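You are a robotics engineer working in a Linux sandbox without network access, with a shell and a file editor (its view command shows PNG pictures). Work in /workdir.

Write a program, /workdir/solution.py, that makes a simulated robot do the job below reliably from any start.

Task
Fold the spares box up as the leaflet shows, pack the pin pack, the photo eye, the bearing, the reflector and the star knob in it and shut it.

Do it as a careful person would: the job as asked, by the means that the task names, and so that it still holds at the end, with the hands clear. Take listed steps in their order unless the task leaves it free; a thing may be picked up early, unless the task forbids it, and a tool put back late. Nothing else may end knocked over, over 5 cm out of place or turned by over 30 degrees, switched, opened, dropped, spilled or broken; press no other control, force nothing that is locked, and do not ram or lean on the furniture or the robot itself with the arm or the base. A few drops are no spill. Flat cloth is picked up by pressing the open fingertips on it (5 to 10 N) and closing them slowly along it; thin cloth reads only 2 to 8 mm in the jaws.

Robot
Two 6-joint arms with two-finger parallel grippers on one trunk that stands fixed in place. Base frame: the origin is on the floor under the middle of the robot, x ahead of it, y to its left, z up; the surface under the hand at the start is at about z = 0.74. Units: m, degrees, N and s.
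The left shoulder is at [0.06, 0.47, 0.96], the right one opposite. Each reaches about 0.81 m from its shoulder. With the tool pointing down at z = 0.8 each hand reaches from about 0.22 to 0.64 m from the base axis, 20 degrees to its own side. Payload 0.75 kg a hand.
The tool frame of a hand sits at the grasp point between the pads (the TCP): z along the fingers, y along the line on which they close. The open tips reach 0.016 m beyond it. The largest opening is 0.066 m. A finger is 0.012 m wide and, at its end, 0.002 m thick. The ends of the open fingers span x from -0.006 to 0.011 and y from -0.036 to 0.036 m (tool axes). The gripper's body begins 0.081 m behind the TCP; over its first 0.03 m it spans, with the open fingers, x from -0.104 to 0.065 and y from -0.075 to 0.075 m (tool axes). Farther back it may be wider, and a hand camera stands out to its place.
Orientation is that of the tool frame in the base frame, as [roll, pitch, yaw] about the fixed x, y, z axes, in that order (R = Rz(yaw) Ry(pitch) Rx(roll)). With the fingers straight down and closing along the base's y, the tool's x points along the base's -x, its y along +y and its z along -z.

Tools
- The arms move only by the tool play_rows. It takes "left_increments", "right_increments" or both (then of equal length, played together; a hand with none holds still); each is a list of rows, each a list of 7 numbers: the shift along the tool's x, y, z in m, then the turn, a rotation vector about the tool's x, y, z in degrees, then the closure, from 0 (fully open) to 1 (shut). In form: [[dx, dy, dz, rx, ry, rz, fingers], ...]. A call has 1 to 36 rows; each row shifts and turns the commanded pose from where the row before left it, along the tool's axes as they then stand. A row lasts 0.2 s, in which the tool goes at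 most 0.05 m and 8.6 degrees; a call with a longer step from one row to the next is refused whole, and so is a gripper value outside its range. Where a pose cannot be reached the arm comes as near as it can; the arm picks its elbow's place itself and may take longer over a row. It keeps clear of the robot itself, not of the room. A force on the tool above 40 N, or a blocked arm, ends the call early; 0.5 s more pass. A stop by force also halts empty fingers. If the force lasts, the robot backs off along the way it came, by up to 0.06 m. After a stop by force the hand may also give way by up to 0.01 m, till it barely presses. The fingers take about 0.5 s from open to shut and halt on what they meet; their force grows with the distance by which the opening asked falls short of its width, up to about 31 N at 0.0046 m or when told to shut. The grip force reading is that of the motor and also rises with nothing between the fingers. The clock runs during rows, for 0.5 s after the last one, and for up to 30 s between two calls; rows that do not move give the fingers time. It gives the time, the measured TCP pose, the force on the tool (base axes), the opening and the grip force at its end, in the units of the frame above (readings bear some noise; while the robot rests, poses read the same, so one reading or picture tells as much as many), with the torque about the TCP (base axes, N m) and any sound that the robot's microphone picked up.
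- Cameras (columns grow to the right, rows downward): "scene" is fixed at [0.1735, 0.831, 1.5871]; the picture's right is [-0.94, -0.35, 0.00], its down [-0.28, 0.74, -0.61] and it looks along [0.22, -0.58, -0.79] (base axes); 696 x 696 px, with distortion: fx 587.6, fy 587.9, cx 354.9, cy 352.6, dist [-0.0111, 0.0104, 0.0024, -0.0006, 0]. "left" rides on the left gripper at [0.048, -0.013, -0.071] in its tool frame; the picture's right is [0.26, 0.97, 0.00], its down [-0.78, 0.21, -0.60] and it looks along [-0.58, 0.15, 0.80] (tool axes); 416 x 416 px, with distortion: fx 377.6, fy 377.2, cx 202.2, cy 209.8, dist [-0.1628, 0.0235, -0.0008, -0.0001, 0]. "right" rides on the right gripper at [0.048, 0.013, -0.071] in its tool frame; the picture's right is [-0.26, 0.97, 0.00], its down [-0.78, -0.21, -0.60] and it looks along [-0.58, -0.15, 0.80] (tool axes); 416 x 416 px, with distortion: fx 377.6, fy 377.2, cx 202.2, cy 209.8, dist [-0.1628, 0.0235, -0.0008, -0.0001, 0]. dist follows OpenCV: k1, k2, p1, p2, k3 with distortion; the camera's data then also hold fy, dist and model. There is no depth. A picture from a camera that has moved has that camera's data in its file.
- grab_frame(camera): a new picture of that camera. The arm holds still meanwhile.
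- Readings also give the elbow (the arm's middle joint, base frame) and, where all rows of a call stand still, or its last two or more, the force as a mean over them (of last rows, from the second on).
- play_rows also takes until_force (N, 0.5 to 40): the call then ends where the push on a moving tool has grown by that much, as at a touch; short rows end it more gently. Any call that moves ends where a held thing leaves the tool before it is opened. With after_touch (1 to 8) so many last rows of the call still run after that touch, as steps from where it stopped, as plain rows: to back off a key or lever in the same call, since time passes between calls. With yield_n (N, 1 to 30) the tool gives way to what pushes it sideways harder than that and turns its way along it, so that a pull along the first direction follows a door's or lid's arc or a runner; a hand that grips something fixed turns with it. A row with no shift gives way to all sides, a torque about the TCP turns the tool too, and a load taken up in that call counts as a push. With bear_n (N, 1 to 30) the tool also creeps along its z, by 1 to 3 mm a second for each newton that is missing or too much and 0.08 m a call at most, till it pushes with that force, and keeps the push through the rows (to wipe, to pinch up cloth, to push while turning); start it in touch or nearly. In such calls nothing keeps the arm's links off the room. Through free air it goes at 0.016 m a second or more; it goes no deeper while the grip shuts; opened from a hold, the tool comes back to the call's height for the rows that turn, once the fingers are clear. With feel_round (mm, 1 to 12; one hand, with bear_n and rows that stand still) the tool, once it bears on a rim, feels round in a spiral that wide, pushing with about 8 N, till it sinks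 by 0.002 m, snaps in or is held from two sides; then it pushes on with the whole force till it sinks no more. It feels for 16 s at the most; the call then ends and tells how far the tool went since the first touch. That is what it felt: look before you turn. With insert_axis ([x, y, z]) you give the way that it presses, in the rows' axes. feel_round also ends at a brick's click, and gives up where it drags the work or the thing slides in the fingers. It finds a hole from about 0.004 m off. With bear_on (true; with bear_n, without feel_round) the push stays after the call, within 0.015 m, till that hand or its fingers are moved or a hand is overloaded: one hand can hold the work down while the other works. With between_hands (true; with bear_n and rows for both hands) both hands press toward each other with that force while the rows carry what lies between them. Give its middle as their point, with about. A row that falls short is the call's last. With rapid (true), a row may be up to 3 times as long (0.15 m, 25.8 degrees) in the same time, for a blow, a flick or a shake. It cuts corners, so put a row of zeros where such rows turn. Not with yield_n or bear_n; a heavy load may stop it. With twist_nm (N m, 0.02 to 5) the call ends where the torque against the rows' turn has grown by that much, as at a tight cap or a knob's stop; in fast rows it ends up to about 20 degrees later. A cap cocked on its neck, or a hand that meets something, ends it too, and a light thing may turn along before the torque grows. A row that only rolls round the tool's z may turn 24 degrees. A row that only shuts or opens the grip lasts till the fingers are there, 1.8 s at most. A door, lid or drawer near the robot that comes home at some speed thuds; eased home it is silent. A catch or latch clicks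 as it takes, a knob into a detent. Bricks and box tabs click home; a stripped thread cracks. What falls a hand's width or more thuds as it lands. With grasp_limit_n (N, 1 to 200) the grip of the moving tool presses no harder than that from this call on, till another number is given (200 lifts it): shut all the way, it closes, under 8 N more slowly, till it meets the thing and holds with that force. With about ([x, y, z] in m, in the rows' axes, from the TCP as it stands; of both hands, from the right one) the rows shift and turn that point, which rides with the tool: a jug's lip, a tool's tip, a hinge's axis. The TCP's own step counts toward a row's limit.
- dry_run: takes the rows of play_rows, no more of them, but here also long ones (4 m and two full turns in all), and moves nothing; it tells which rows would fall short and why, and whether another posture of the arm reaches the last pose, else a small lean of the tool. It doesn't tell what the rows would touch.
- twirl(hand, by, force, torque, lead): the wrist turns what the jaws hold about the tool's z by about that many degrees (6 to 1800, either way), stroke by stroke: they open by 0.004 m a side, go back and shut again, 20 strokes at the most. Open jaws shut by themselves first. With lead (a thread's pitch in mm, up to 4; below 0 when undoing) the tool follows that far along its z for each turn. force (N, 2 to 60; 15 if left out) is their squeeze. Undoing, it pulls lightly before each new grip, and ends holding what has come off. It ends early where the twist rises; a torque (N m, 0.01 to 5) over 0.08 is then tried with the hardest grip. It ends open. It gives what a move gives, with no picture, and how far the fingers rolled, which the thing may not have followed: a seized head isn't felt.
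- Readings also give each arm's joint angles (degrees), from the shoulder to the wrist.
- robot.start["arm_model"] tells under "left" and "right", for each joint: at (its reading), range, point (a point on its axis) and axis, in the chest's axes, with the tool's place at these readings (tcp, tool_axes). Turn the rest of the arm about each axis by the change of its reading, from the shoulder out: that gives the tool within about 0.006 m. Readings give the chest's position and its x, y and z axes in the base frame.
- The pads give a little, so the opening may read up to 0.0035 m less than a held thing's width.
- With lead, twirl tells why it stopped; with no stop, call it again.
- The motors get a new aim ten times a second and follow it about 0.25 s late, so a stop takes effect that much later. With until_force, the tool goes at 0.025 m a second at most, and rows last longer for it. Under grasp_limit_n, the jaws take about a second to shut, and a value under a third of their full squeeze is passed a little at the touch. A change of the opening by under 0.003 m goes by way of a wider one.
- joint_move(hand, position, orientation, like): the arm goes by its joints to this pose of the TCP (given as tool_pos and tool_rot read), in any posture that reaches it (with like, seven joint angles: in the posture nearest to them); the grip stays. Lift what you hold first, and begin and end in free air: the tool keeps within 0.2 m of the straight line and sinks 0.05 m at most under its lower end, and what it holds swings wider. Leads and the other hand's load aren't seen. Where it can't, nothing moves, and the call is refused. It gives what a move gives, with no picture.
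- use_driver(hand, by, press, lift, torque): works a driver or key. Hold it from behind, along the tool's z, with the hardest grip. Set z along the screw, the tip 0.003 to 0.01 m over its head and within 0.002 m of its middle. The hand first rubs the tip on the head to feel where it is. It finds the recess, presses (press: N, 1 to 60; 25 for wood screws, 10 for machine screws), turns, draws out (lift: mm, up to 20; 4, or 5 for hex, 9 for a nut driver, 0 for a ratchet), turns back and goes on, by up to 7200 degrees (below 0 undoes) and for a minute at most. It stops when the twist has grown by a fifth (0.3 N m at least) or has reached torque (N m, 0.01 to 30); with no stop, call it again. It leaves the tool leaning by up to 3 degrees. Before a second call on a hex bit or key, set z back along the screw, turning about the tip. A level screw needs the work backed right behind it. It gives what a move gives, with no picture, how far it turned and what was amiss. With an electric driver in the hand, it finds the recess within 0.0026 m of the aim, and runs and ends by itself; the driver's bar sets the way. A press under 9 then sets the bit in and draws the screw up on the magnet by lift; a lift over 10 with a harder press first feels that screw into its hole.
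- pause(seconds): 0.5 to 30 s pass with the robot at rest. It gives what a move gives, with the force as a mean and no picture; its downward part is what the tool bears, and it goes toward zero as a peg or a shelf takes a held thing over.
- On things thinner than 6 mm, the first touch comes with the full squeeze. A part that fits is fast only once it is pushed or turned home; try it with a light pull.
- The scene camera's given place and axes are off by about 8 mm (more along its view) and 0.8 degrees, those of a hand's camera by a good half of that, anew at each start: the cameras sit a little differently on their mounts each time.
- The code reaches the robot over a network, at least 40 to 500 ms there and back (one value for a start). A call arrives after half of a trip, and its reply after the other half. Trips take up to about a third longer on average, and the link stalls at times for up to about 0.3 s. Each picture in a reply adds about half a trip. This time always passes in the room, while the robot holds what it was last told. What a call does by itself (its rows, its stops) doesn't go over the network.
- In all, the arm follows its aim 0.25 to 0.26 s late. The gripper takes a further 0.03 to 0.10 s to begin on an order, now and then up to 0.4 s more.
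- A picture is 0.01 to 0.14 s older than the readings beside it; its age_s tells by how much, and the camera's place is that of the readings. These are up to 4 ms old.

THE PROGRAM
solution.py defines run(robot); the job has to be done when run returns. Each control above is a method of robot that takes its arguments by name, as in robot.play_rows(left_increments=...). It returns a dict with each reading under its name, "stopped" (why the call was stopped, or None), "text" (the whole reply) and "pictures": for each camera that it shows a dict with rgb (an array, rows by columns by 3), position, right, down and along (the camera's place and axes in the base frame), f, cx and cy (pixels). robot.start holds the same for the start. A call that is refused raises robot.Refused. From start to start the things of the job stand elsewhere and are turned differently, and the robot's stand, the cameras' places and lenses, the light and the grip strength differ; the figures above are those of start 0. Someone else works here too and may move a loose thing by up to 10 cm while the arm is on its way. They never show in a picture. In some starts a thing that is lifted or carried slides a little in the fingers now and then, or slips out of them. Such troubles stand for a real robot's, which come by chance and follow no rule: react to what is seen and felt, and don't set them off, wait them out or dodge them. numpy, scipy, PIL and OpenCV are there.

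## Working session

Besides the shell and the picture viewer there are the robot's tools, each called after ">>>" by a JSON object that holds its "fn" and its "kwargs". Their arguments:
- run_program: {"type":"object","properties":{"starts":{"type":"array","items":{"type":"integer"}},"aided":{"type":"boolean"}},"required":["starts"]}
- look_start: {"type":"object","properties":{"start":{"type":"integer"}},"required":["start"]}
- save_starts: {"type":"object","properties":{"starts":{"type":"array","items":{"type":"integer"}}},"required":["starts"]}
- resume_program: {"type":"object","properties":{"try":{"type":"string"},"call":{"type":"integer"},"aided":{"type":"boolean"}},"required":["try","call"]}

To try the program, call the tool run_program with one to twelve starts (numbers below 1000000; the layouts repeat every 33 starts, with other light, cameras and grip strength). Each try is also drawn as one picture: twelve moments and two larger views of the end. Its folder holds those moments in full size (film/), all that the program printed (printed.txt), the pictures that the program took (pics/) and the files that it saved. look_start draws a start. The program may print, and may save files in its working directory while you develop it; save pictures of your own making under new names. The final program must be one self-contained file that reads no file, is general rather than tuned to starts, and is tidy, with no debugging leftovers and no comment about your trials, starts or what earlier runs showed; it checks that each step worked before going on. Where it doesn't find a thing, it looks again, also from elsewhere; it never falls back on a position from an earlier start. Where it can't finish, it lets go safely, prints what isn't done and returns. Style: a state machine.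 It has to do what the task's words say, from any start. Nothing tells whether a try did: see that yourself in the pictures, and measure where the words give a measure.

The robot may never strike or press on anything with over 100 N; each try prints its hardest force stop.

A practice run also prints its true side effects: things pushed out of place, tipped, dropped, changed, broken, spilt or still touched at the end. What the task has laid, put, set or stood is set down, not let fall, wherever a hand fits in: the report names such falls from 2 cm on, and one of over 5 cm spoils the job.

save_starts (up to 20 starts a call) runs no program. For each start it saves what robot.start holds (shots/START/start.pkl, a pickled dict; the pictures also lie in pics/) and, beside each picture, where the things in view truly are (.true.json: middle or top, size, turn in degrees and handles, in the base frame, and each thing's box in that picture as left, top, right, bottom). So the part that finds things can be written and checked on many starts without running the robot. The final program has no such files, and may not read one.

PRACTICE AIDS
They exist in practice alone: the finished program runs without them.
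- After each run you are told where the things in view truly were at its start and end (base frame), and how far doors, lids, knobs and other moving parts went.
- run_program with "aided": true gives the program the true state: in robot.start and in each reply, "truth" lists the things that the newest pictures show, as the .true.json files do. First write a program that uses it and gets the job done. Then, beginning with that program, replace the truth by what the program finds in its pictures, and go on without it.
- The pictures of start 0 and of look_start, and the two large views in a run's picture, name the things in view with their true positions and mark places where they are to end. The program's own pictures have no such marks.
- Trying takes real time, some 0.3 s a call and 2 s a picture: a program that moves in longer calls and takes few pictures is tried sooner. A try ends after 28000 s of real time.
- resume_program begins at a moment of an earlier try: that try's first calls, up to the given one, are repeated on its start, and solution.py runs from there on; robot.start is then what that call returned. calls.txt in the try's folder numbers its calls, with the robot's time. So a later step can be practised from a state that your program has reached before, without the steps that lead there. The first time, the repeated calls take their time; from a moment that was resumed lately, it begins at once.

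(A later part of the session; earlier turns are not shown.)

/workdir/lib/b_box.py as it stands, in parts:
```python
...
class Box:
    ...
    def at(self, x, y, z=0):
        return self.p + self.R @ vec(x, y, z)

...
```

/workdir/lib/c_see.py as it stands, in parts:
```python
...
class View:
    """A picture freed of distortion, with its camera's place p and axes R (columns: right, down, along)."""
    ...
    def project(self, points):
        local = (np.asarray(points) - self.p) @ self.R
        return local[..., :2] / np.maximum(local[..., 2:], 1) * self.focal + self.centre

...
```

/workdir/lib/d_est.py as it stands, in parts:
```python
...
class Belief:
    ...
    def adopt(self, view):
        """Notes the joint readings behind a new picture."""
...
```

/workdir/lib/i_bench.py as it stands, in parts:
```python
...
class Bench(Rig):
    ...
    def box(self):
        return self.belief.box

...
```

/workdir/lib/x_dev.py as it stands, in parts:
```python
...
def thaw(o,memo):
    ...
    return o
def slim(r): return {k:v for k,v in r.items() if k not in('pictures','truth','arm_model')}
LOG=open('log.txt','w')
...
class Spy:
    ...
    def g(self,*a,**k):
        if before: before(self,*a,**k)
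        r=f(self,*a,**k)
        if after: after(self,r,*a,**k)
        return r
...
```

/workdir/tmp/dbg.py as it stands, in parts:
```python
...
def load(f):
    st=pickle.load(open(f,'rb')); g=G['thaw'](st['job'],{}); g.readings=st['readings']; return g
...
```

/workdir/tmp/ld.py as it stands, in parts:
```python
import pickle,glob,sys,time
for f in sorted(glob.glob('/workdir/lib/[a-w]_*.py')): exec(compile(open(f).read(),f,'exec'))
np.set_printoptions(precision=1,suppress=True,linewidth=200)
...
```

```bash
cd /workdir && cat runs/061_start28/log.txt | cut -c1-200 | head -150
```

```text
#0 t=0 [0s cpu 0] survey
  #3 look s 485/75 err[15.2 -1.5] -0.6  
   spot pin pack s True [ 591.5 -249.7] err [12.5 -5.3] -1 z11 tilt0
   spot photo eye s True [ 311.8 -149. ] err [13.2 -7. ] -1 z10 tilt0
   spot reflector s True [349.3 -71.6] err [12.7 -2.4] 1 z8 tilt0
   spot star knob s True [434.4 -49.8] err [13.6 -4.2]  z12 tilt0
#3 t=9 [20s cpu 4] calibrate
  #5 look l 201/23 err[4.4 0.1] -0.3  
  #7 look l 226/51 err[ 1.8 -0.6] -0.0  
  #9 look l 226/14 err[ 3.1 -0.3] -0.1  
  #12 look r 274/51 err[2.6 0.2] -0.2  
  #14 look r 322/37 err[2.1 0.7] -0.2  
  #16 look r 189/16 err[2.1 0.8] -0.3  
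  #18 look s 483/76 err[2.6 1.1] -0.2  
#18 t=58 [111s cpu 6] make_room
#18 t=58 [111s cpu 6] fold_sides
 #18 work side+ 1 along0 pitch0 at [350.4 169.9] 12
  #20 look l 140/12 err[1.5 2.2] -0.4  
  #22 look l 149/8 err[1.2 2.1] -0.4  
  #36 look l+s 564/111 err[2.6 0.9] -0.1  ->side+=4
 #36 work side+ 4 along0 pitch0 at [345.4 171.1] 12
  #38 look l 155/2 err[1.5 1.5] -0.1  
  #47 look l+s 538/104 err[2.6 1. ] -0.1  ->side+=12
 #47 work side+ 12 along0 pitch0 at [343.4 171. ] 12
  #49 look l 145/15 err[1.7 1.8] -0.1  
   MSG#54 stopped in row 2 (left hand): the held thing left the tool; the commanded pose is now the measured one
#54 Trouble while folding up the sides: stopped in row 2 (left hand): the held thing left the tool; the commanded pose is now the measured one
#54 t=115 [258s cpu 8] recover
  #58 look s 439/97 err[3.6 1.1] 0.2  ->side+=33
#58 t=123 [274s cpu 9] fold_sides
 #58 work side+ 33 along0 pitch0 at [337.4 168.9] 12
  #60 look l 129/1 err[2.8 1.4] 0.2  
  #62 look l 131/0 err[2.8 1.5] 0.2  
  #70 look l+s 508/93 err[3.2 0.6] 0.3  ->side+=55
 #70 work side+ 55 along0 pitch0 at [335.8 169.4] 12
  #72 look l 134/4 err[2.5 1. ] 0.3  
  #79 look l+s 479/110 err[2.8 0.9] 0.5  ->side+=70
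 #79 work side+ 70 along0 pitch0 at [333.2 169.1] 11
  #81 look l 138/9 err[2.5 1.1] 0.5  
  #90 look l+s 392/187 err[3.  0.7] -0.2 front ear+=-1(-17) back ear+=-1(-17) ->side+=87
 #90 shift reflector [359.  -73.6]
 #90 take reflector [359.  -73.6] right [ 6. 15.  0.]
   spot reflector r True [362.5 -74.8] err [-0.5  0.8] 0 z8 tilt0
 #102 shift star knob [444.2 -52.6]
 #102 take star knob [444.2 -52.6] right [47.4 15.   0. ]
   spot star knob r True [446.8 -52.7] err [ 1.2 -1.3]  z12 tilt0
 #113 carry from [328.  168.3] 11 to [388. 140.]
  #116 poor fit 47/38
  #116 look l 47/38 err[2.3 0.5] -0.2 front ear+=-1(-17) back ear+=-1(-17) 
  #122 look l+s 480/135 err[3.1 1.5] 0.3 front ear+=-2(-17) back ear+=-0(-17) 
 #122 work side+ 84 along0 pitch0 at [385.9 138.5] 0
  #124 look l 99/39 err[2.4 1.9] 0.2 front ear+=-2(-17) back ear+=-0(-17) 
  #126 look l 105/41 err[2.4 1.9] 0.2 front ear+=-2(-17) back ear+=-0(-17) 
  #135 look l+s 512/123 err[2.6 1. ] 0.7 front ear+=-2(-38) back ear+=-0(-39) ->side+=92
 #135 work side- 2 along0 pitch0 at [381.4 140. ] -1
  #137 look l 180/16 err[2.4 1.3] 0.9 front ear+=-2(-38) back ear+=-0(-39) 
  #139 look l 145/17 err[2.  1.9] 0.7  
  #154 look l+s 501/92 err[3.1 0.7] -0.2  ->side-=2
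 #154 work side- 2 along0 pitch0 at [380.9 140.3] -1
  #156 look l 140/11 err[2.9 1.7] -0.2  
  #170 look l+s 491/78 err[3.5 0.8] -0.2  ->side-=10
 #170 work side- 10 along0 pitch0 at [382.5 140.2] -1
  #172 look l 126/36 err[3.2 1.2] -0.2  
  #180 look l+s 480/74 err[2.8 0.3] 0.0  ->side-=33
 #180 work side- 33 along0 pitch0 at [384.2 139.7] -1
  #182 look l 166/3 err[ 3.  -0.1] -0.1  
  #189 look l+s 411/83 err[3.3 0.2] 0.8  ->side-=70
 #189 work side- 70 along0 pitch0 at [387.7 138.8] -1
  #191 look l 168/6 err[ 3.8 -0.9] 0.6 back ear+=-1(-39) 
  #200 look l+s 462/158 err[2.9 0.6] 0.1 back ear+=-1(-38) side-=86(95) front ear-=-0(-40) back ear-=-1(-40) ->side-=86
#200 t=377 [797s cpu 20] fold_front_ears
 #200 shift photo eye [ 321.  -150.7]
 #200 take photo eye [ 321.  -150.7] right [107.  15.   0.]
   spot photo eye r False [ 321.  -150.7] err [ 4.  -5.3] -1 z10 tilt0
#203 Trouble while folding in the front ears: the photo eye is not where it was
#203 t=386 [811s cpu 20] recover
  #207 look s 410/190 err[2.6 0.5] 0.0 side-=86(95) front ear-=-0(-40) back ear-=-1(-40) 
#207 t=394 [825s cpu 22] fold_front_ears
 #207 shift reflector [ 398.9 -235.4]
 #207 take reflector [ 398.9 -235.4] right [34. 15.  0.]
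   spot reflector r True [ 403.4 -235. ] err [-1.4 14. ] -1 z8 tilt0
#212 Trouble while folding in the front ears: the reflector is not rightly in the fingers
#212 t=407 [845s cpu 23] recover
  #216 look s 413/188 err[2.5 0.6] 0.0 side-=86(95) front ear-=-1(-40) back ear-=-1(-40) 
   spot reflector s False [ 403.4 -235. ] err [-1.4 51. ] 1 z8 tilt0
#216 t=416 [862s cpu 25] fold_front_ears
 #216 shift reflector [ 398.3 -182.8]
 #216 take reflector [ 398.3 -182.8] right [34. 15.  0.]
   spot reflector r True [ 402.6 -182.5] err [-0.6 -1.5] 1 z8 tilt0
 #227 shift photo eye [ 320.8 -150.6]
 #227 take photo eye [ 320.8 -150.6] right [107.  15.   0.]
   spot photo eye r False [ 320.8 -150.6] err [ 4.2 -5.4] -1 z10 tilt0
#229 Trouble while folding in the front ears: the photo eye is not where it was
#229 t=442 [903s cpu 26] recover
  #233 look s 410/191 err[2.3 0.3] -0.0 side-=86(95) front ear-=-1(-40) back ear-=-2(-40) 
#233 t=450 [916s cpu 28] fold_front_ears
 #233 shift photo eye [ 320.9 -150.6]
 #233 take photo eye [ 320.9 -150.6] right [107.  15.   0.]
   spot photo eye r False [ 320.9 -150.6] err [ 4.1 -5.4] -1 z10 tilt0
#235 Trouble while folding in the front ears: the photo eye is not where it was
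#235 t=456 [926s cpu 28] recover
  #239 look s 414/188 err[2.2 0.2] -0.0 side-=86(95) front ear-=-1(-40) back ear-=-2(-40) 
#239 t=464 [942s cpu 31] fold_front_ears
 #239 shift photo eye [ 321.  -150.6]
 #239 take photo eye [ 321.  -150.6] right [107.  15.   0.]
   spot photo eye r False [ 321.  -150.6] err [ 4.  -5.4] -1 z10 tilt0
#241 Trouble while folding in the front ears: the photo eye is not where it was
#241 t=470 [954s cpu 31] recover
  #245 look s 412/189 err[2.1 0.2] -0.0 side-=86(95) front ear-=-1(-40) back ear-=-3(-40) 
#245 t=478 [970s cpu 34] fold_front_ears
 #245 shift photo eye [ 321.  -150.6]
 #245 take photo eye [ 321.  -150.6] right [107.  15.   0.]
   spot photo eye r False [ 321.  -150.6] err [ 4.  -5.4] -1 z10 tilt0
#247 Trouble while folding in the front ears: the photo eye is not where it was
#247 t=484 [980s cpu 34] recover
  #251 look s 409/192 err[1.9 0.1] -0.1 front=-3(0) lid=4(-0) side-=86(95) front ear-=-2(-40) back ear-=-3(-40) 
#251 t=492 [994s cpu 37] fold_front_ears
 #251 shift photo eye [ 321.  -150.6]
 #251 take photo eye [ 321.  -150.6] right [107.  15.   0.]
   spot photo eye r False [ 321.  -150.6] err [ 4.  -5.4] -1 z10 tilt0
#253 Trouble while folding in the front ears: the photo eye is not where it was
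#253 t=499 [1003s cpu 37] recover
  #257 look s 412/189 err[1.9 0.2] -0.1 front=-4(0) inner=4(-0) lid=4(-0) side-=86(95) front ear-=-2(-40) back ear-=-4(-40) 
#257 t=506 [1017s cpu 39] fold_front_ears
 #257 shift photo eye [ 321.1 -150.6]
 #257 take photo eye [ 321.1 -150.6] right [107.  15.   0.]
   spot photo eye r False [ 321.1 -150.6] err [ 3.9 -5.4] -1 z10 tilt0
#259 Trouble while folding in the front ears: the photo eye is not where it was
#259 t=513 [1028s cpu 40] recover
  #263 look s 407/193 err[1.8 0.3] -0.1 front=-5(0) lid=4(-0) side-=86(95) front ear-=-2(-40) back ear-=-5(-40) 
#263 t=520 [1045s cpu 42] fold_front_ears
 #263 shift photo eye [ 321.1 -150.6]
 #263 take photo eye [ 321.1 -150.6] right [107.  15.   0.]
   spot photo eye r False [ 321.1 -150.6] err [ 3.9 -5.4] -1 z10 tilt0
#265 Trouble while folding in the front ears: the photo eye is not where it was
#265 t=527 [1057s cpu 43] recover
  #269 look s 410/188 err[1.7 0.3] -0.1 front=-5(0) lid=4(-0) side-=86(95) front ear-=-2(-40) back ear-=-6(-40) 
#269 t=534 [1073s cpu 45] fold_front_ears
 #269 shift photo eye [ 321.1 -150.7]
 #269 take photo eye [ 321.1 -150.7] right [107.  15.   0.]
   spot photo eye r False [ 321.1 -150.7] err [ 3.9 -5.3] -1 z10 tilt0
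#271 Trouble while folding in the front ears: the photo eye is not where it was
#271 t=541 [1082s cpu 45] recover
  #275 look s 409/180 err[1.6 0.4] -0.2 front=-6(0) inner=6(-0) lid=4(-0) side-=86(95) front ear-=-2(-40) back ear-=-7(-40) 
#275 t=548 [1096s cpu 48] fold_front_ears
 #275 shift photo eye [ 321.1 -150.7]
 #275 take photo eye [ 321.1 -150.7] right [107.  15.   0.]
   spot photo eye r False [ 321.1 -150.7] err [ 3.9 -5.3] -1 z10 tilt0
#277 Trouble while folding in the front ears: the photo eye is not where it was
#277 t=555 [1105s cpu 48] recover
```

```bash
cd /workdir && cat runs/061_start21/log.txt | cut -c1-220 | sed -n '1,200p' | grep -v "^  #[0-9]* look [lr] " 
```

```text
#0 t=0 [0s cpu 0] survey
  #3 look s 569/66 err[ 2.6 -5.7] -0.9  
#3 t=7 [16s cpu 4] calibrate
  #19 look s 567/66 err[ 6.9 -2.2] -0.5  
#19 t=56 [106s cpu 6] make_room
#19 t=56 [106s cpu 6] fold_sides
 #19 work side- 0 along0 pitch0 at [433.1 327.2] -1
  #37 look l+s 666/83 err[ 6.8 -1.2] -0.4  ->side-=-0
 #37 work side- -0 along0 pitch0 at [431.2 327.2] -1
  #53 look l+s 649/84 err[ 7.4 -2. ] -0.6  ->side-=10
 #53 work side- 10 along0 pitch0 at [433.6 327. ] 0
  #64 look l+s 602/78 err[ 7.7 -1.5] -0.7  ->side-=35
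 #64 work side- 35 along0 pitch0 at [436.3 326.5] 0
  #73 look l+s 599/56 err[ 7.5 -2.4] -0.8  ->side-=69
 #73 work side- 69 along0 pitch0 at [438.5 326.4] 0
  #84 look l+s 519/69 err[ 7.2 -2. ] -0.4 side-=90(95) front ear-=0(-41) back ear-=-1(-41) ->side-=90
 #84 work side+ -0 along0 pitch10 at [436.8 327. ] -1
  #101 look l+s 534/104 err[ 7.  -2.6] -0.6 side-=90(95) ->side+=-0
 #101 work side+ -0 along0 pitch10 at [433.  326.6] 0
  #119 look l+s 533/106 err[ 7.7 -1.8] -0.4 side-=90(95) ->side+=0
 #119 work side+ 0 along0 pitch10 at [431.3 326.8] -1
  #136 look l+s 554/123 err[ 6.9 -2.6] -0.2 side-=90(95) ->side+=9
 #136 work side+ 9 along0 pitch10 at [424.1 327.6] -1
  #146 look l+s 466/97 err[ 6.8 -2.1] -0.6 side-=90(94) ->side+=27
 #146 work side+ 27 along0 pitch10 at [414.2 326.1] 1
  #156 look l+s 424/91 err[ 7.  -1.1] -0.4 side-=90(94) ->side+=54
 #156 work side+ 54 along0 pitch10 at [413.  326.1] 0
  #165 look l+s 429/90 err[ 7.4 -2.1] -0.1 side-=90(94) ->side+=70
 #165 work side+ 70 along0 pitch10 at [407.6 327.1] 0
  #176 look l+s 401/124 err[ 7.6 -1.4] -0.8 side+=83(87) front ear+=0(-10) back ear+=-1(-11) side-=90(94) ->side+=83
 #176 work side+ 83 along0 pitch10 at [386.4 330.4] -2
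  #187 look l+s 417/120 err[ 7. -1.] -0.1 front ear+=0(-31) back ear+=0(-32) side-=90(94) front ear-=0(-40) back ear-=-1(-41) ->side+=90
#187 t=356 [774s cpu 16] fold_front_ears
 #187 shift pin pack [330.1 -22.4]
 #187 take pin pack [330.1 -22.4] right [405.  15.   0.]
   spot pin pack r True [329.5 -20.2] err [ 4.5 -1.8] -1 z11 tilt0
 #199 shift photo eye [473.3 -20.3]
 #199 take photo eye [473.3 -20.3] right [ 6. 24.  0.]
   spot photo eye r True [468.9 -18.8] err [ 2.1 -4.2] -1 z10 tilt0
 #210 shift star knob [472.4  73.3]
 #210 take star knob [472.4  73.3] right [52.8 33.   0. ]
   spot star knob r True [471.7  77.1] err [ 5.3 -2.1]  z12 tilt0
   MSG#215 stopped in row 3 (right hand): the held thing left the tool; the commanded pose is now the measured one
#215 Trouble while folding in the front ears: stopped in row 3 (right hand): the held thing left the tool; the commanded pose is now the measured one
#215 t=416 [870s cpu 18] recover
  #219 look s 368/124 err[ 7.  -0.9] -0.1 front ear+=0(-31) side-=90(94) front ear-=0(-40) back ear-=-1(-41) 
#219 t=426 [887s cpu 19] fold_front_ears
 #219 shift star knob [476.4  78.8]
 #219 take star knob [476.4  78.8] right [52.8 33.   0. ]
   spot star knob r True [475.6  82.2] err [ 5.4 -2.2]  z12 tilt0
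   MSG#224 stopped in row 1 (right hand): the held thing left the tool; the commanded pose is now the measured one
#224 Trouble while folding in the front ears: stopped in row 1 (right hand): the held thing left the tool; the commanded pose is now the measured one
#224 t=438 [902s cpu 19] recover
  #228 look s 367/125 err[ 7.  -0.8] -0.1 inner=-4(-0) front ear+=0(-31) side-=90(94) front ear-=0(-40) back ear-=-1(-41) 
#228 t=447 [917s cpu 21] fold_front_ears
 #228 shift star knob [485.4  96.7]
 #228 take star knob [485.4  96.7] left [-41.3  15.    0. ]
   spot star knob l True [486.6  99.7] err [ 2.4 -2.7]  z12 tilt0
 #239 carry from [379.  331.8] -3 to [388.  15.]
  #241 poor fit 112/87
  #247 look l+s 384/133 err[ 2.4 -0.3] -0.9 back ear+=2(-32) front ear-=0(-40) back ear-=-1(-41) 
 #247 work inner -1 along0 pitch-20 at [388.6  14.3] 1
  #266 look r+s 369/82 err[ 4.  -3.5] -0.5 front ear+=2(-31) front ear-=0(-40) back ear-=-1(-41) ->inner=2
 #266 work inner 2 along0 pitch-20 at [388.   17.5] 0
  #282 look r+s 366/78 err[ 4.1 -2.5] -0.5 front ear+=2(-31) front ear-=0(-40) back ear-=-1(-41) ->inner=14
  #286 look l+s 278/19 err[ 4.1 -1.7] -0.5 lid=-4(0) side+=89(93) front ear+=2(-31) back ear+=2(-31) front ear-=0(-40) back ear-=-1(-41) 
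 #288 sweep right front ear- 3
  #290 poor fit 32/23
   MSG#294 stopped in row 8 (left hand): the force on the tool passed its limit at 40 N (the readings are from after the stop); the commanded
#294 Trouble while folding in the front ears: stopped in row 8 (left hand): the force on the tool passed its limit at 40 N (the readings are from after the stop); the commanded pose is now the measured one
#294 t=584 [1200s cpu 24] recover
  #301 look s 320/72 err[ 3.7 -2.5] -0.5 lid=-4(0) side-=90(83) front ear-=112(-53) back ear-=-1(-41) ->front ear-=112
#301 t=600 [1228s cpu 25] fold_front_ears
  #304 look l+s 289/38 err[ 3.9 -2.2] -0.5 lid=-4(0) side+=89(93) front ear+=2(-31) back ear+=3(-31) side-=90(83) front ear-=112(-53) back ear-=-1(-41) 
 #306 sweep right front ear+ 3
   MSG#310 stopped in row 17 (right hand): the arm was blocked (hand on something outside); the commanded pose is now the measured one
#310 Trouble while folding in the front ears: stopped in row 17 (right hand): the arm was blocked (hand on something outside); the commanded pose is now the measured one
#310 t=623 [1270s cpu 26] recover
  #317 look s 329/46 err[ 3.6 -2. ] -0.9 lid=-4(-0) side-=90(83) front ear-=112(-53) back ear-=-1(-41) ->front ear+=112
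#317 t=641 [1302s cpu 28] fold_front_ears
#317 t=641 [1302s cpu 28] roll_front
  #320 look l+s 286/51 err[ 4.  -1.9] -0.8 lid=-4(-0) front ear+=110(-29) back ear+=3(-32) side-=90(83) front ear-=112(-53) back ear-=-1(-41) 
 #322 roll
   MSG#336 heard: click, click
  #338 look r+s 280/85 err[ 3.7 -1.2] -1.1 front=50(46) top=45(67) inner=99(57) side+=78(83) front ear+=110(-32) back ear+=3(-32) side-=90(83) front ear-=112(-53) back ear-=-1(-41) ->front=50 ->top=45 ->inner=99
 #338 roll
  #340 poor fit 0/0
  #341 look r+s 222/34 err[ 3.7 -1.5] -1.1 front=50(46) top=45(67) inner=99(57) side+=78(83) front ear+=110(-32) back ear+=3(-32) side-=90(83) front ear-=112(-53) back ear-=-1(-41) 
  #355 look r+s 289/113 err[ 3.5 -0.5] -0.8 top=75(53) inner=98(47) side+=78(83) front ear+=110(-32) back ear+=3(-32) side-=90(83) front ear-=112(-53) back ear-=-1(-41) ->front=17 ->top=75 ->inner=98
 #355 roll
  #357 poor fit 0/3
  #358 look r+s 211/38 err[ 3.6 -1.1] -0.8 top=75(53) inner=98(47) side+=78(83) front ear+=110(-32) back ear+=3(-32) side-=90(83) front ear-=112(-53) back ear-=-1(-41) 
  #372 look r+s 286/114 err[ 3.7 -0. ] -0.8 top=73(52) inner=100(45) side+=78(83) front ear+=110(-32) back ear+=3(-32) side-=90(83) front ear-=112(-53) back ear-=-1(-41) ->front=15 ->top=73 ->inner=100
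 #372 roll
  #374 poor fit 0/0
  #375 look r+s 209/41 err[ 3.8 -0.8] -0.8 top=73(52) inner=100(45) side+=78(83) front ear+=110(-32) back ear+=3(-32) side-=90(83) front ear-=112(-53) back ear-=-1(-41) 
  #389 look r+s 290/111 err[3.9 0.1] -0.8 top=77(52) inner=96(45) side+=78(83) front ear+=110(-31) back ear+=3(-32) side-=90(83) front ear-=112(-53) back ear-=-1(-41) ->front=14 ->top=77 ->inner=96
 #389 roll
  #391 poor fit 0/0
  #392 look r+s 210/36 err[ 4.  -0.5] -0.8 top=77(52) inner=96(45) side+=78(83) front ear+=110(-31) back ear+=3(-32) side-=90(83) front ear-=112(-53) back ear-=-1(-41) 
  #406 look r+s 286/113 err[4.  0.2] -0.8 top=76(52) inner=97(45) side+=78(83) front ear+=110(-31) back ear+=3(-32) side-=90(83) front ear-=112(-53) back ear-=-1(-41) ->front=16 ->top=76 ->inner=97
 #406 roll
  #408 poor fit 0/3
  #409 look r+s 210/41 err[ 4.1 -0.5] -0.8 top=76(52) inner=97(45) side+=78(83) front ear+=110(-31) back ear+=3(-32) side-=90(83) front ear-=112(-53) back ear-=-1(-41) 
  #423 look r+s 287/117 err[4.3 0.4] -0.7 top=75(52) inner=98(45) side+=77(83) front ear+=110(-31) back ear+=3(-32) side-=90(83) front ear-=112(-53) back ear-=-1(-41) ->front=16 ->top=75 ->inner=98
#423 Not done: rolling the front wall in, creasing the wings and the flap, folding in the back ears, raising the back wall, packing the parts, shutting the lid.
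END #429 t=887 real 1817s cpu 39s roll_front {'survey': 1, 'calibrate': 2, 'make_room': 1, 'fold_sides': 14, 'fold_front_ears': 11, 'roll_front': 7}
```

```bash
cd /workdir && cat > tmp/lg.py <<'E'
import sys,pickle,numpy as np,os,glob,builtins
os.makedirs('/tmp/g',exist_ok=True); os.chdir('/tmp/g')
src=''.join(open(f).read() for f in sorted(glob.glob('/workdir/lib/[a-w]_*.py')))
exec(compile(src,'lib','exec'))
_dev=open('/workdir/lib/x_dev.py').read(); exec(_dev[_dev.index('TN='):_dev.index('def slim')])
np.set_printoptions(precision=1,suppress=True,linewidth=200)
def log(run): return pickle.load(open(f'/workdir/runs/{run}/log.pkl','rb'))
def rgb(e): return cv2.imdecode(np.frombuffer(e['pic']['png'],np.uint8),1)
def belief(e): return thaw(e['belief'],{})
def view(e,b=None):
    b=b or belief(e); return b.adopt(View(e['cam'],dict(e['pic'],rgb=rgb(e))))
def ck(run,n):
    st=pickle.load(open(f'/workdir/runs/{run}/ck_{n}.pkl','rb')); g=thaw(st['job'],{}); g.readings=st['readings']; return g
def sheet(ims,cols=4,size=416,name='m'):
    ims=[cv2.resize(i,(size,size),interpolation=cv2.INTER_AREA if len(i)>size else cv2.INTER_CUBIC) for i in ims]; ims+=[ims[0]*0]*(-len(ims)%cols)
    cv2.imwrite(f'/workdir/tmp/{name}.png',np.vstack([np.hstack(ims[i:i+cols]) for i in range(0,len(ims),cols)])[...,::-1])
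def label(im,t): im=np.ascontiguousarray(im); cv2.putText(im,str(t),(4,int(len(im)/22)),0,len(im)/800,(255,255,0),1+len(im)//600); return im
def crop(e,r=150):
    im=rgb(e)
    if e['cam']!='scene': return im
    b=belief(e); v=view(e,b); u=np.clip(v.project(b.box.at(0,60)).astype(int),r,696-r); return v.rgb[u[1]-r:u[1]+r,u[0]-r:u[0]+r]
E
cat > tmp/show.py <<'E'
"""show.py RUN:n,n,n ..."""
exec(open('/workdir/tmp/lg.py').read())
ims=[]
for a in sys.argv[1:]:
    run,ns=a.split(':'); L=log(run)
    for n in ns.split(','):
        e=min(L,key=lambda e:abs(e['n']-int(n))); ims.append(label(cv2.resize(crop(e),(416,416),interpolation=cv2.INTER_CUBIC),f"{run[-7:]} #{e['n']}"))
sheet(ims,cols=min(4,len(ims)))
E
python tmp/show.py 061_start28:203,104,199,200 061_start21:212,221,230 061_start9:156; sed -n '105,108p' runs/061_start28/calls.txt | cut -c1-250; grep -n "knob" runs/061_start9/log.txt | head -8; grep -v "look [lr] " runs/061_start9/log.txt | sed -n '6,45p' | cut -c1-150; tail -25 runs/061_start9/log.txt | cut -c1-170
```

```text
105 215.3 s play_rows
106 217.2 s play_rows
107 219.4 s play_rows
108 220.6 s play_rows
7:   spot star knob s True [300.5  -3. ] err [ 1.5 17. ]  z12 tilt0
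54: #154 shift star knob [300.   13.4]
55: #154 take star knob [300.   13.4] right [63.6  5.   0. ]
56:   spot star knob r True [300.4  16.6] err [ 1.6 -2.6]  z12 tilt0
57:#159 Trouble while folding in the front ears: the star knob is not rightly in the fingers
61: #163 shift star knob [308.4  33. ]
62: #163 take star knob [308.4  33. ] right [63.7 15.   0. ]
63:   spot star knob r True [310.  35.] err [ 1. -2.]  z12 tilt0
   spot reflector s True [380.9 -90.8] err [ 1.1 16.8] -3 z8 tilt0
   spot star knob s True [300.5  -3. ] err [ 1.5 17. ]  z12 tilt0
#3 t=8 [18s cpu 4] calibrate
  #18 look s 513/63 err[ 1.5 -1.3] 0.4  
#18 t=52 [102s cpu 6] make_room
#18 t=52 [102s cpu 6] fold_sides
 #18 work side- 0 along0 pitch0 at [411.5 279.3] 33
  #36 look l+s 602/95 err[ 1.8 -0.8] -0.5  ->side-=0
 #36 work side- 0 along0 pitch0 at [410.2 278.8] 33
  #52 look l+s 598/96 err[ 2.5 -0.9] -0.6  ->side-=4
 #52 work side- 4 along0 pitch0 at [409.5 279.9] 33
  #63 look l+s 589/82 err[ 2.4 -0.7] -0.5  ->side-=11
 #63 work side- 11 along0 pitch0 at [408.6 280.7] 33
  #73 look l+s 589/41 err[ 2.9 -0.8] -0.4  ->side-=31
 #73 work side- 31 along0 pitch0 at [412.1 282.8] 32
  #82 look l+s 588/47 err[ 3.1 -0.8] -0.7  ->side-=70
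 #82 work side- 70 along0 pitch0 at [413.9 283.8] 33
  #93 look l+s 525/64 err[ 2.3 -1.1] -0.7 front ear-=0(-15) back ear-=0(-15) ->side-=86
 #93 work side+ -1 along0 pitch0 at [414.7 284.1] 33
  #112 look l+s 458/103 err[ 2.5 -1.3] 0.0 back ear-=-0(-15) ->side+=8
 #112 work side+ 8 along0 pitch0 at [410.5 282.3] 33
  #122 look l+s 364/80 err[ 1.7 -1.6] -0.0 wing+=4(0) front ear-=0(-15) ->side+=31
 #122 work side+ 31 along0 pitch0 at [399.3 278.6] 33
  #131 look l+s 344/85 err[ 2.2 -1.5] -0.6 wing+=4(0) front ear-=0(-15) back ear-=-1(-15) ->side+=69
 #131 work side+ 69 along0 pitch0 at [392.8 277.5] 33
  #142 look l+s 324/123 err[ 2.3 -1.2] -0.5 front ear+=1(-20) back ear+=-1(-20) wing+=5(0) front ear-=-0(-15) back ear-=-1(-15) ->side+=88
#142 t=279 [604s cpu 14] fold_front_ears
 #142 shift reflector [380.9 -73.9]
 #142 take reflector [380.9 -73.9] right [58. 15.  0.]
   spot reflector r True [383.2 -69.7] err [-1.2 -4.3] 1 z8 tilt0
 #154 shift star knob [300.   13.4]
 #154 take star knob [300.   13.4] right [63.6  5.   0. ]
   spot star knob r True [300.4  16.6] err [ 1.6 -2.6]  z12 tilt0
#159 Trouble while folding in the front ears: the star knob is not rightly in the fingers
#159 t=318 [663s cpu 14] recover
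  #163 look s 320/101 err[ 2.7 -1.9] -0.5 front ear-=-0(-15) back ear-=-2(-15) wing-=4(0) 
#163 t=326 [678s cpu 16] fold_front_ears
 #163 shift star knob [308.4  33. ]
 #163 take star knob [308.4  33. ] right [63.7 15.   0. ]
   spot star knob r True [310.  35.] err [ 1. -2.]  z12 tilt0
 #228 take star knob [333.9  23.9] right [61. 15.  0.]
   spot star knob r True [320.9  -0.7] err [ 0.1 -3.3]  z12 tilt0
 #230 shift star knob [320.9  -0.7]
 #230 take star knob [320.9  -0.7] right [60.9 15.   0. ]
   spot star knob r True [320.7  -0.6] err [ 0.3 -3.4]  z12 tilt0
#235 Trouble while folding in the front ears: the star knob is not rightly in the fingers
#235 t=485 [935s cpu 27] recover
  #239 look s 343/85 err[ 2.7 -2.1] -0.5 back=5(0) lid=-6(-0) flap=5(0) front ear-=-7(-15) 
#239 t=493 [955s cpu 29] fold_front_ears
 #239 shift star knob [318.3  -3.4]
 #239 take star knob [318.3  -3.4] right [61. 15.  0.]
   spot star knob r True [319.7  -0.6] err [ 0.3 -2.4]  z12 tilt0
 #250 carry from [390.3 278.1] 33 to [396.   10.2]
  #253 look l 127/91 err[ 2.6 -2.4] -0.5 back=4(0) lid=-6(-0) side+=86(90) back ear+=-1(-20) 
  #259 look l+s 436/90 err[ 1.1 -1.4] -0.3 lid=-5(0) 
 #259 work inner -4 along0 pitch-20 at [394.9  14.4] 0
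  #262 look r 111/6 err[ 1.3 -3.4] -0.7  
  #264 look r 84/8 err[ 0.7 -2.6] -0.7  
  #277 look r+s 589/50 err[ 1.8 -2. ] -0.2  ->inner=13
  #281 look l+s 338/28 err[ 1.8 -2.1] -0.2  
 #283 sweep right front ear- 3
  #285 look r 30/5 err[ 1.2 -2. ] -0.4  
  #291 look r+s 557/112 err[2.4 1.2] -0.2 front ear-=112(2) ->front ear-=112
#291 Not done: folding in the front ears, rolling the front wall in, creasing the wings and the flap, folding in the back ears, raising the back wall, packing the parts, 
END #297 t=633 real 1232s cpu 33s fold_front_ears {'survey': 1, 'calibrate': 2, 'make_room': 1, 'fold_sides': 11, 'fold_front_ears': 17}
```

View /workdir/tmp/m.png

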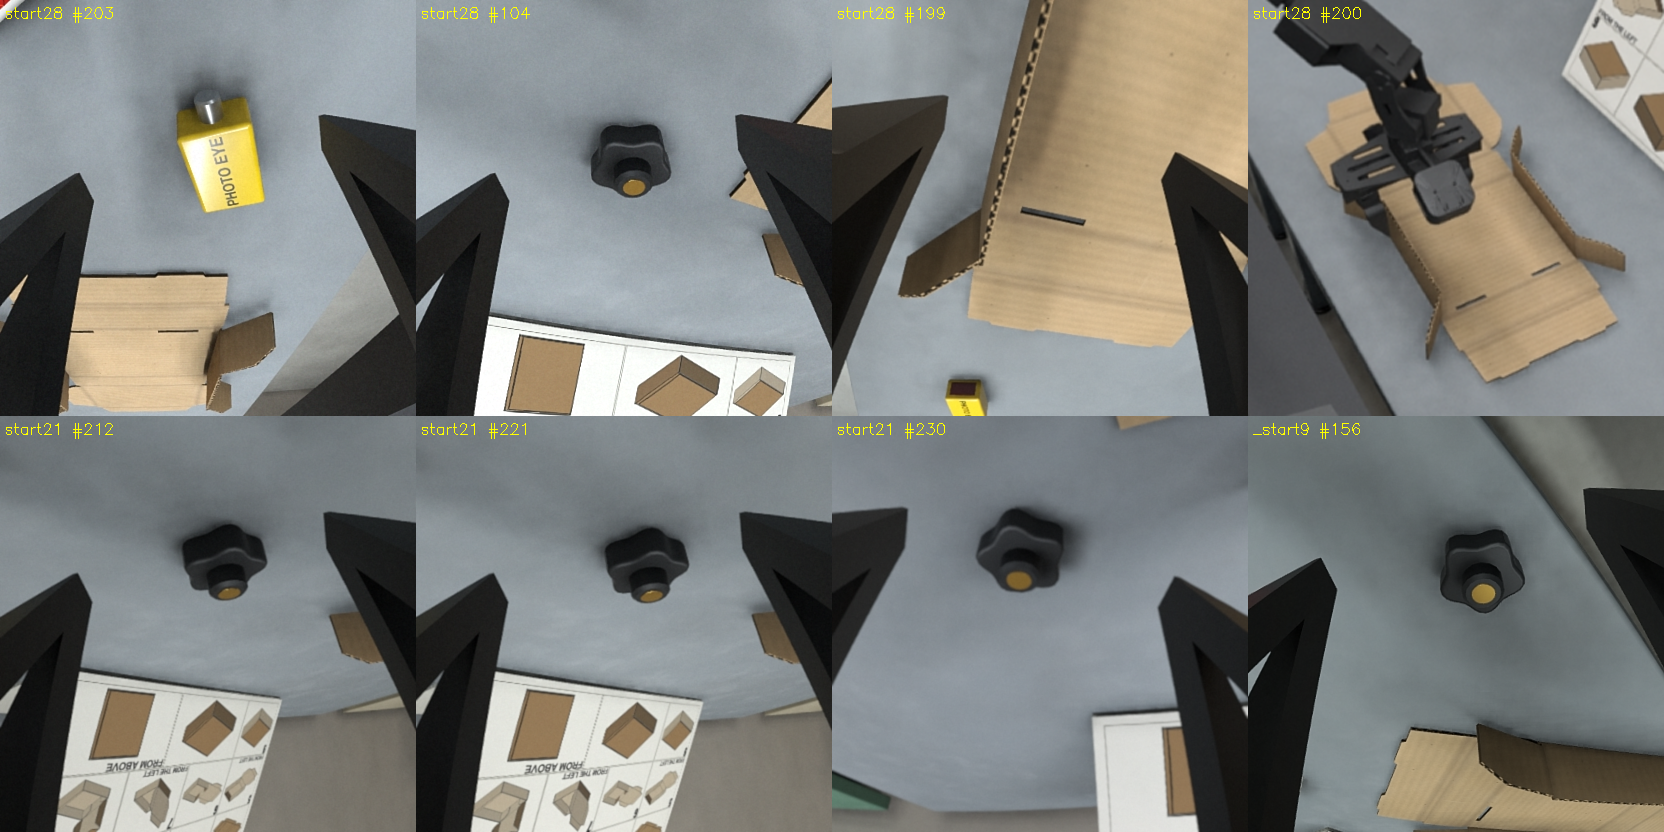

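```bash
cd /workdir && python tmp/show.py 061_start9:280,281,285,290,291 061_start21:290,301,308; ls runs/061_start9/film runs/061_start9/pics | head -40; sed -n '281,297p' runs/061_start9/calls.txt; ls dev; grep -n "def sweep" -A32 dev/*.py lib_old/* | head -80
```

```text
runs/061_start9/film:
00_0s.png
01_38s.png
02_83s.png
03_115s.png
04_156s.png
05_233s.png
06_297s.png
07_388s.png
08_448s.png
09_494s.png
10_577s.png
11_633s.png

runs/061_start9/pics:
000_left.json
000_left.png
000_right.json
000_right.png
000_scene.json
000_scene.png
004_scene.json
004_scene.png
007_left.json
007_left.png
009_left.json
009_left.png
012_left.json
012_left.png
017_right.json
017_right.png
019_right.json
019_right.png
022_right.json
022_right.png
024_scene.json
024_scene.png
027_left.json
027_left.png
029_left.json
281 587.5 s grab_frame
282 589.9 s play_rows
283 592.5 s play_rows
284 598.6 s play_rows
285 598.9 s grab_frame
286 601.2 s play_rows
287 606.0 s play_rows
288 609.8 s pause
289 613.6 s play_rows
290 613.9 s grab_frame
291 614.3 s grab_frame
292 617.5 s play_rows
293 619.6 s play_rows
294 622.4 s play_rows
295 624.4 s play_rows
296 627.9 s play_rows
297 633.1 s play_rows
base.py
e1.py
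e10.py
e11.py
e12.py
e13.py
e14.py
e15.py
e16.py
e17.py
e18.py
e19.py
e2.py
e20.py
e21.py
e22.py
e23.py
e24.py
e25.py
e26.py
e27.py
e28.py
e29.py
e3.py
e30.py
e31.py
e32.py
e33.py
e4.py
e5.py
e6.py
e7.py
e8.py
e9.py
kin.py
prim.py
dev/e17.py:1:def sweep(g,h,name,P=20):
dev/e17.py-2-    a=g.arm[h]; c=crease_of(g,h,name,0); inside=59-c.length; c=approach(g,h,name,0,inside,2)
dev/e17.py-3-    g.move(**{h:[c.inner(-inside,6,2,66)]}); g.move(**{h:[c.inner(-inside,3,2,66),to(push=-P*Z)]},stride=4)
dev/e17.py-4-    out=[]
dev/e17.py-5-    for r in list(range(2,-8,-1))+list(range(-6,3)):
dev/e17.py-6-        lift=max(0,66*sin(-r)-3)
dev/e17.py-7-        g.move(**{h:[c.inner(-inside,3+lift,r,66)]}); p,R=a.pose; u=heading(c.heading)
dev/e17.py-8-        out.append((r,np.degrees(np.arcsin(R[:,2]@u)),p[2],(p-c.origin)@u-(33-inside),np.array(g.readings[h+'_wrist_torque'])@heading(c.heading+90)*10,a.force[2]))
dev/e17.py-9-    print(name); print(np.array(out).T)
dev/e17.py-10-    g.move(**{h:[to(push=0),c.inner(-inside,70,0,66)]},free=True)
dev/e17.py-11-def main(g):
dev/e17.py-12-    calibrate(g,['left']); check(g,'cal'); a=g.arm['left']
dev/e17.py-13-    def T(tag,rows):
dev/e17.py-14-        t=g.readings['time']; g.readings=g.robot.play_rows(left_increments=rows); print(tag,round(g.readings['time']-t,2),round(a.opening,1),end=' | ')
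dev/e17.py-15-    T('still',[[0,0,0,0,0,0,0]]); T('to50',[[0,0,0,0,0,0,16/66]]); T('49',[[0,0,0,0,0,0,17/66]]); T('48 moving',[[0,0,.001,0,0,0,18/66]]); T('ramp',[[0,0,-.0002,0,0,0,(19+k)/66] for k in range(5)]); T('ramp still',[[0,0,0,0,0,0,(24+k)/66] for k in range(5)]); T('open',[[0,0,0,0,0,0,0]]); print()
dev/e17.py-16-    for name in ('side-','side+','flap'): sweep(g,'left',name)
--
dev/prim.py:182:def sweep_path(b,end,s,R,first,rho=37,z=24):
dev/prim.py-183-    mark='+' if s>0 else '-'; name=f"{'back' if end>0 else 'front'} ear{mark}"
dev/prim.py-184-    def w(e,outer=95,off=0):
dev/prim.py-185-        x=86.5-rho*sin(e)+(10+off)*cos(e)+3; y=76+rho*cos(e)+(10+off)*sin(e); outer=max(outer,x)
dev/prim.py-186-        return to(b.at(s*(x+outer)/2,end*y,z),R,outer-x)
dev/prim.py-187-    mid=b.at(s*85.5,end*(76-rho+2),z)
dev/prim.py-188-    return [to(w(first,off=7)[0]+40*Z,R,0),w(first,off=7)],[w(e,np.interp(e,[110,150],[95,91])) for e in np.linspace(first,150,16)]+[to(mid,R,0),to(),to()],[to(gap=22),to(),to(),to(mid+45*Z)]
dev/prim.py:189:def sweep(g,h,end,s,R,hold=2):
dev/prim.py-190-    name=f"{'back' if end>0 else 'front'} ear{'+' if s>0 else '-'}"; first=g.robot.fold[name]; o=g.arm['right' if h=='left' else 'left']
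dev/prim.py-191-    g.travel(h,*sweep_path(g.belief.box,end,s,R,first)[0][0][:3]); look(g,h); a,b,c=sweep_path(g.belief.box,end,s,R,first)
dev/prim.py-192-    print('apart',min(apart(w[:2],(o.p,o.R)) for w in b[:-2]))
dev/prim.py-193-    g.move(**{h:a},stride=10,free=True); g.move(**{h:b},stride=8,grasp_limit_n=200); tell(g,name,h,[h])
dev/prim.py-194-    if hold: g.readings=g.robot.pause(seconds=hold)
dev/prim.py-195-    g.move(**{h:c},stride=15,free=True); tell(g,'released',h)
dev/prim.py-196-def wing_lift(g,top=60,s=-1):
dev/prim.py-197-    h='left'; name='wing+' if s>0 else 'wing-'
dev/prim.py-198-    def pose(th,w=18,wing=95):
dev/prim.py-199-        b=g.belief.box; return b.but({'back':0.6*th,'lid':0.4*th,name:wing}).on(name,s*(82.5+w),124+98),b.R@tool(-90,45-th,-90)
dev/prim.py-200-    p,R=pose(0); g.travel(h,p-50*R[:,2],R,30); look(g,h); p,R=pose(0)
dev/prim.py-201-    g.move(left=[to(p,R)],stride=10,free=True); g.move(left=[to(gap=0),to(),to()],grasp_limit_n=200)
dev/prim.py-202-    o=g.arm['right']; print('apart',apart(pose(top),(o.p,o.R)))
dev/prim.py-203-    g.move(left=[to(*pose(t)) for t in np.linspace(0,top,10)],stride=15); tell(g,'lid lifted','scene',[h]); tell(g,'',h)
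dev/prim.py-204-    p,R=pose(top*0.45); g.move(left=[to(*pose(t)) for t in np.linspace(top,top*0.45,5)]+[to(gap=30),to(),to(),to(p-60*R[:,2])],stride=15,free=True); tell(g,'let go',h)
dev/prim.py-205-def push_pose(b,back,lid,rho,lean,off=0,push=None):
dev/prim.py-206-    return to(b.but({'back':back,'lid':lid}).on('lid',0,124+rho,-1.5-off),b.R@tool(0,lean,-90),0,push)
dev/prim.py-207-def push_up(g):
dev/prim.py-208-    h='left'; b=g.belief.box; R=b.R@tool(0,45,-90)
dev/prim.py-209-    g.travel(h,b.at(0,305,50),R,0); g.move(left=[to(b.at(0,295,10)),to(b.at(0,255,12))],stride=12,free=True); tell(g,'under',h,[h])
dev/prim.py-210-    ws=[push_pose(b,min(t*0.8,90),t-min(t*0.8,90),125,45,np.interp(t,[20,75],[18,0])) for t in np.linspace(15,115,12)]
dev/prim.py-211-    g.move(left=ws[:6],stride=15); tell(g,'half',h,[h]); g.move(left=ws[6:],stride=15); tell(g,'up','scene',[h]); tell(g,'','right')
dev/prim.py-212-    g.move(left=ws[:2:-1]+[to(ws[3][0]+60*Y)],stride=25,free=True); tell(g,'back',h)
dev/prim.py-213-def fence(g):
dev/prim.py-214-    b=g.belief.box; R=b.R@tool(0,40,90)
dev/prim.py-215-    g.travel('right',b.at(0,-100,80),R,0); g.move(right=[to(b.at(0,-95,36)),to(b.at(0,-82,36))],stride=10,free=True)
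dev/prim.py-216-def shut_path(b,ts):
dev/prim.py-217-    return [push_pose(b,min(t*0.8,90),t-min(t*0.8,90),np.interp(t,[100,150],[125,110]),np.interp(t,[120,170],[45,25]),np.interp(t,[20,75],[18,0])) for t in ts]
dev/prim.py-218-PLACES={'pin pack':(-53,0),'reflector':(-3,33),'bearing':(47,30),'photo eye':(-6,-30),'star knob':(48,-28)}
dev/prim.py-219-def pack(g,h,name):
dev/prim.py-220-    t=g.robot.parts[name]; p=from_metres(t['centre']); p[2]=5; a=g.arm[h]; b=g.belief.box; x,y=PLACES[name]
dev/prim.py-221-    az=bearing(p-SHOULDER[h]); yaw=az+wrap(t['yaw']-az,180) if name not in('bearing','star knob') else az
```

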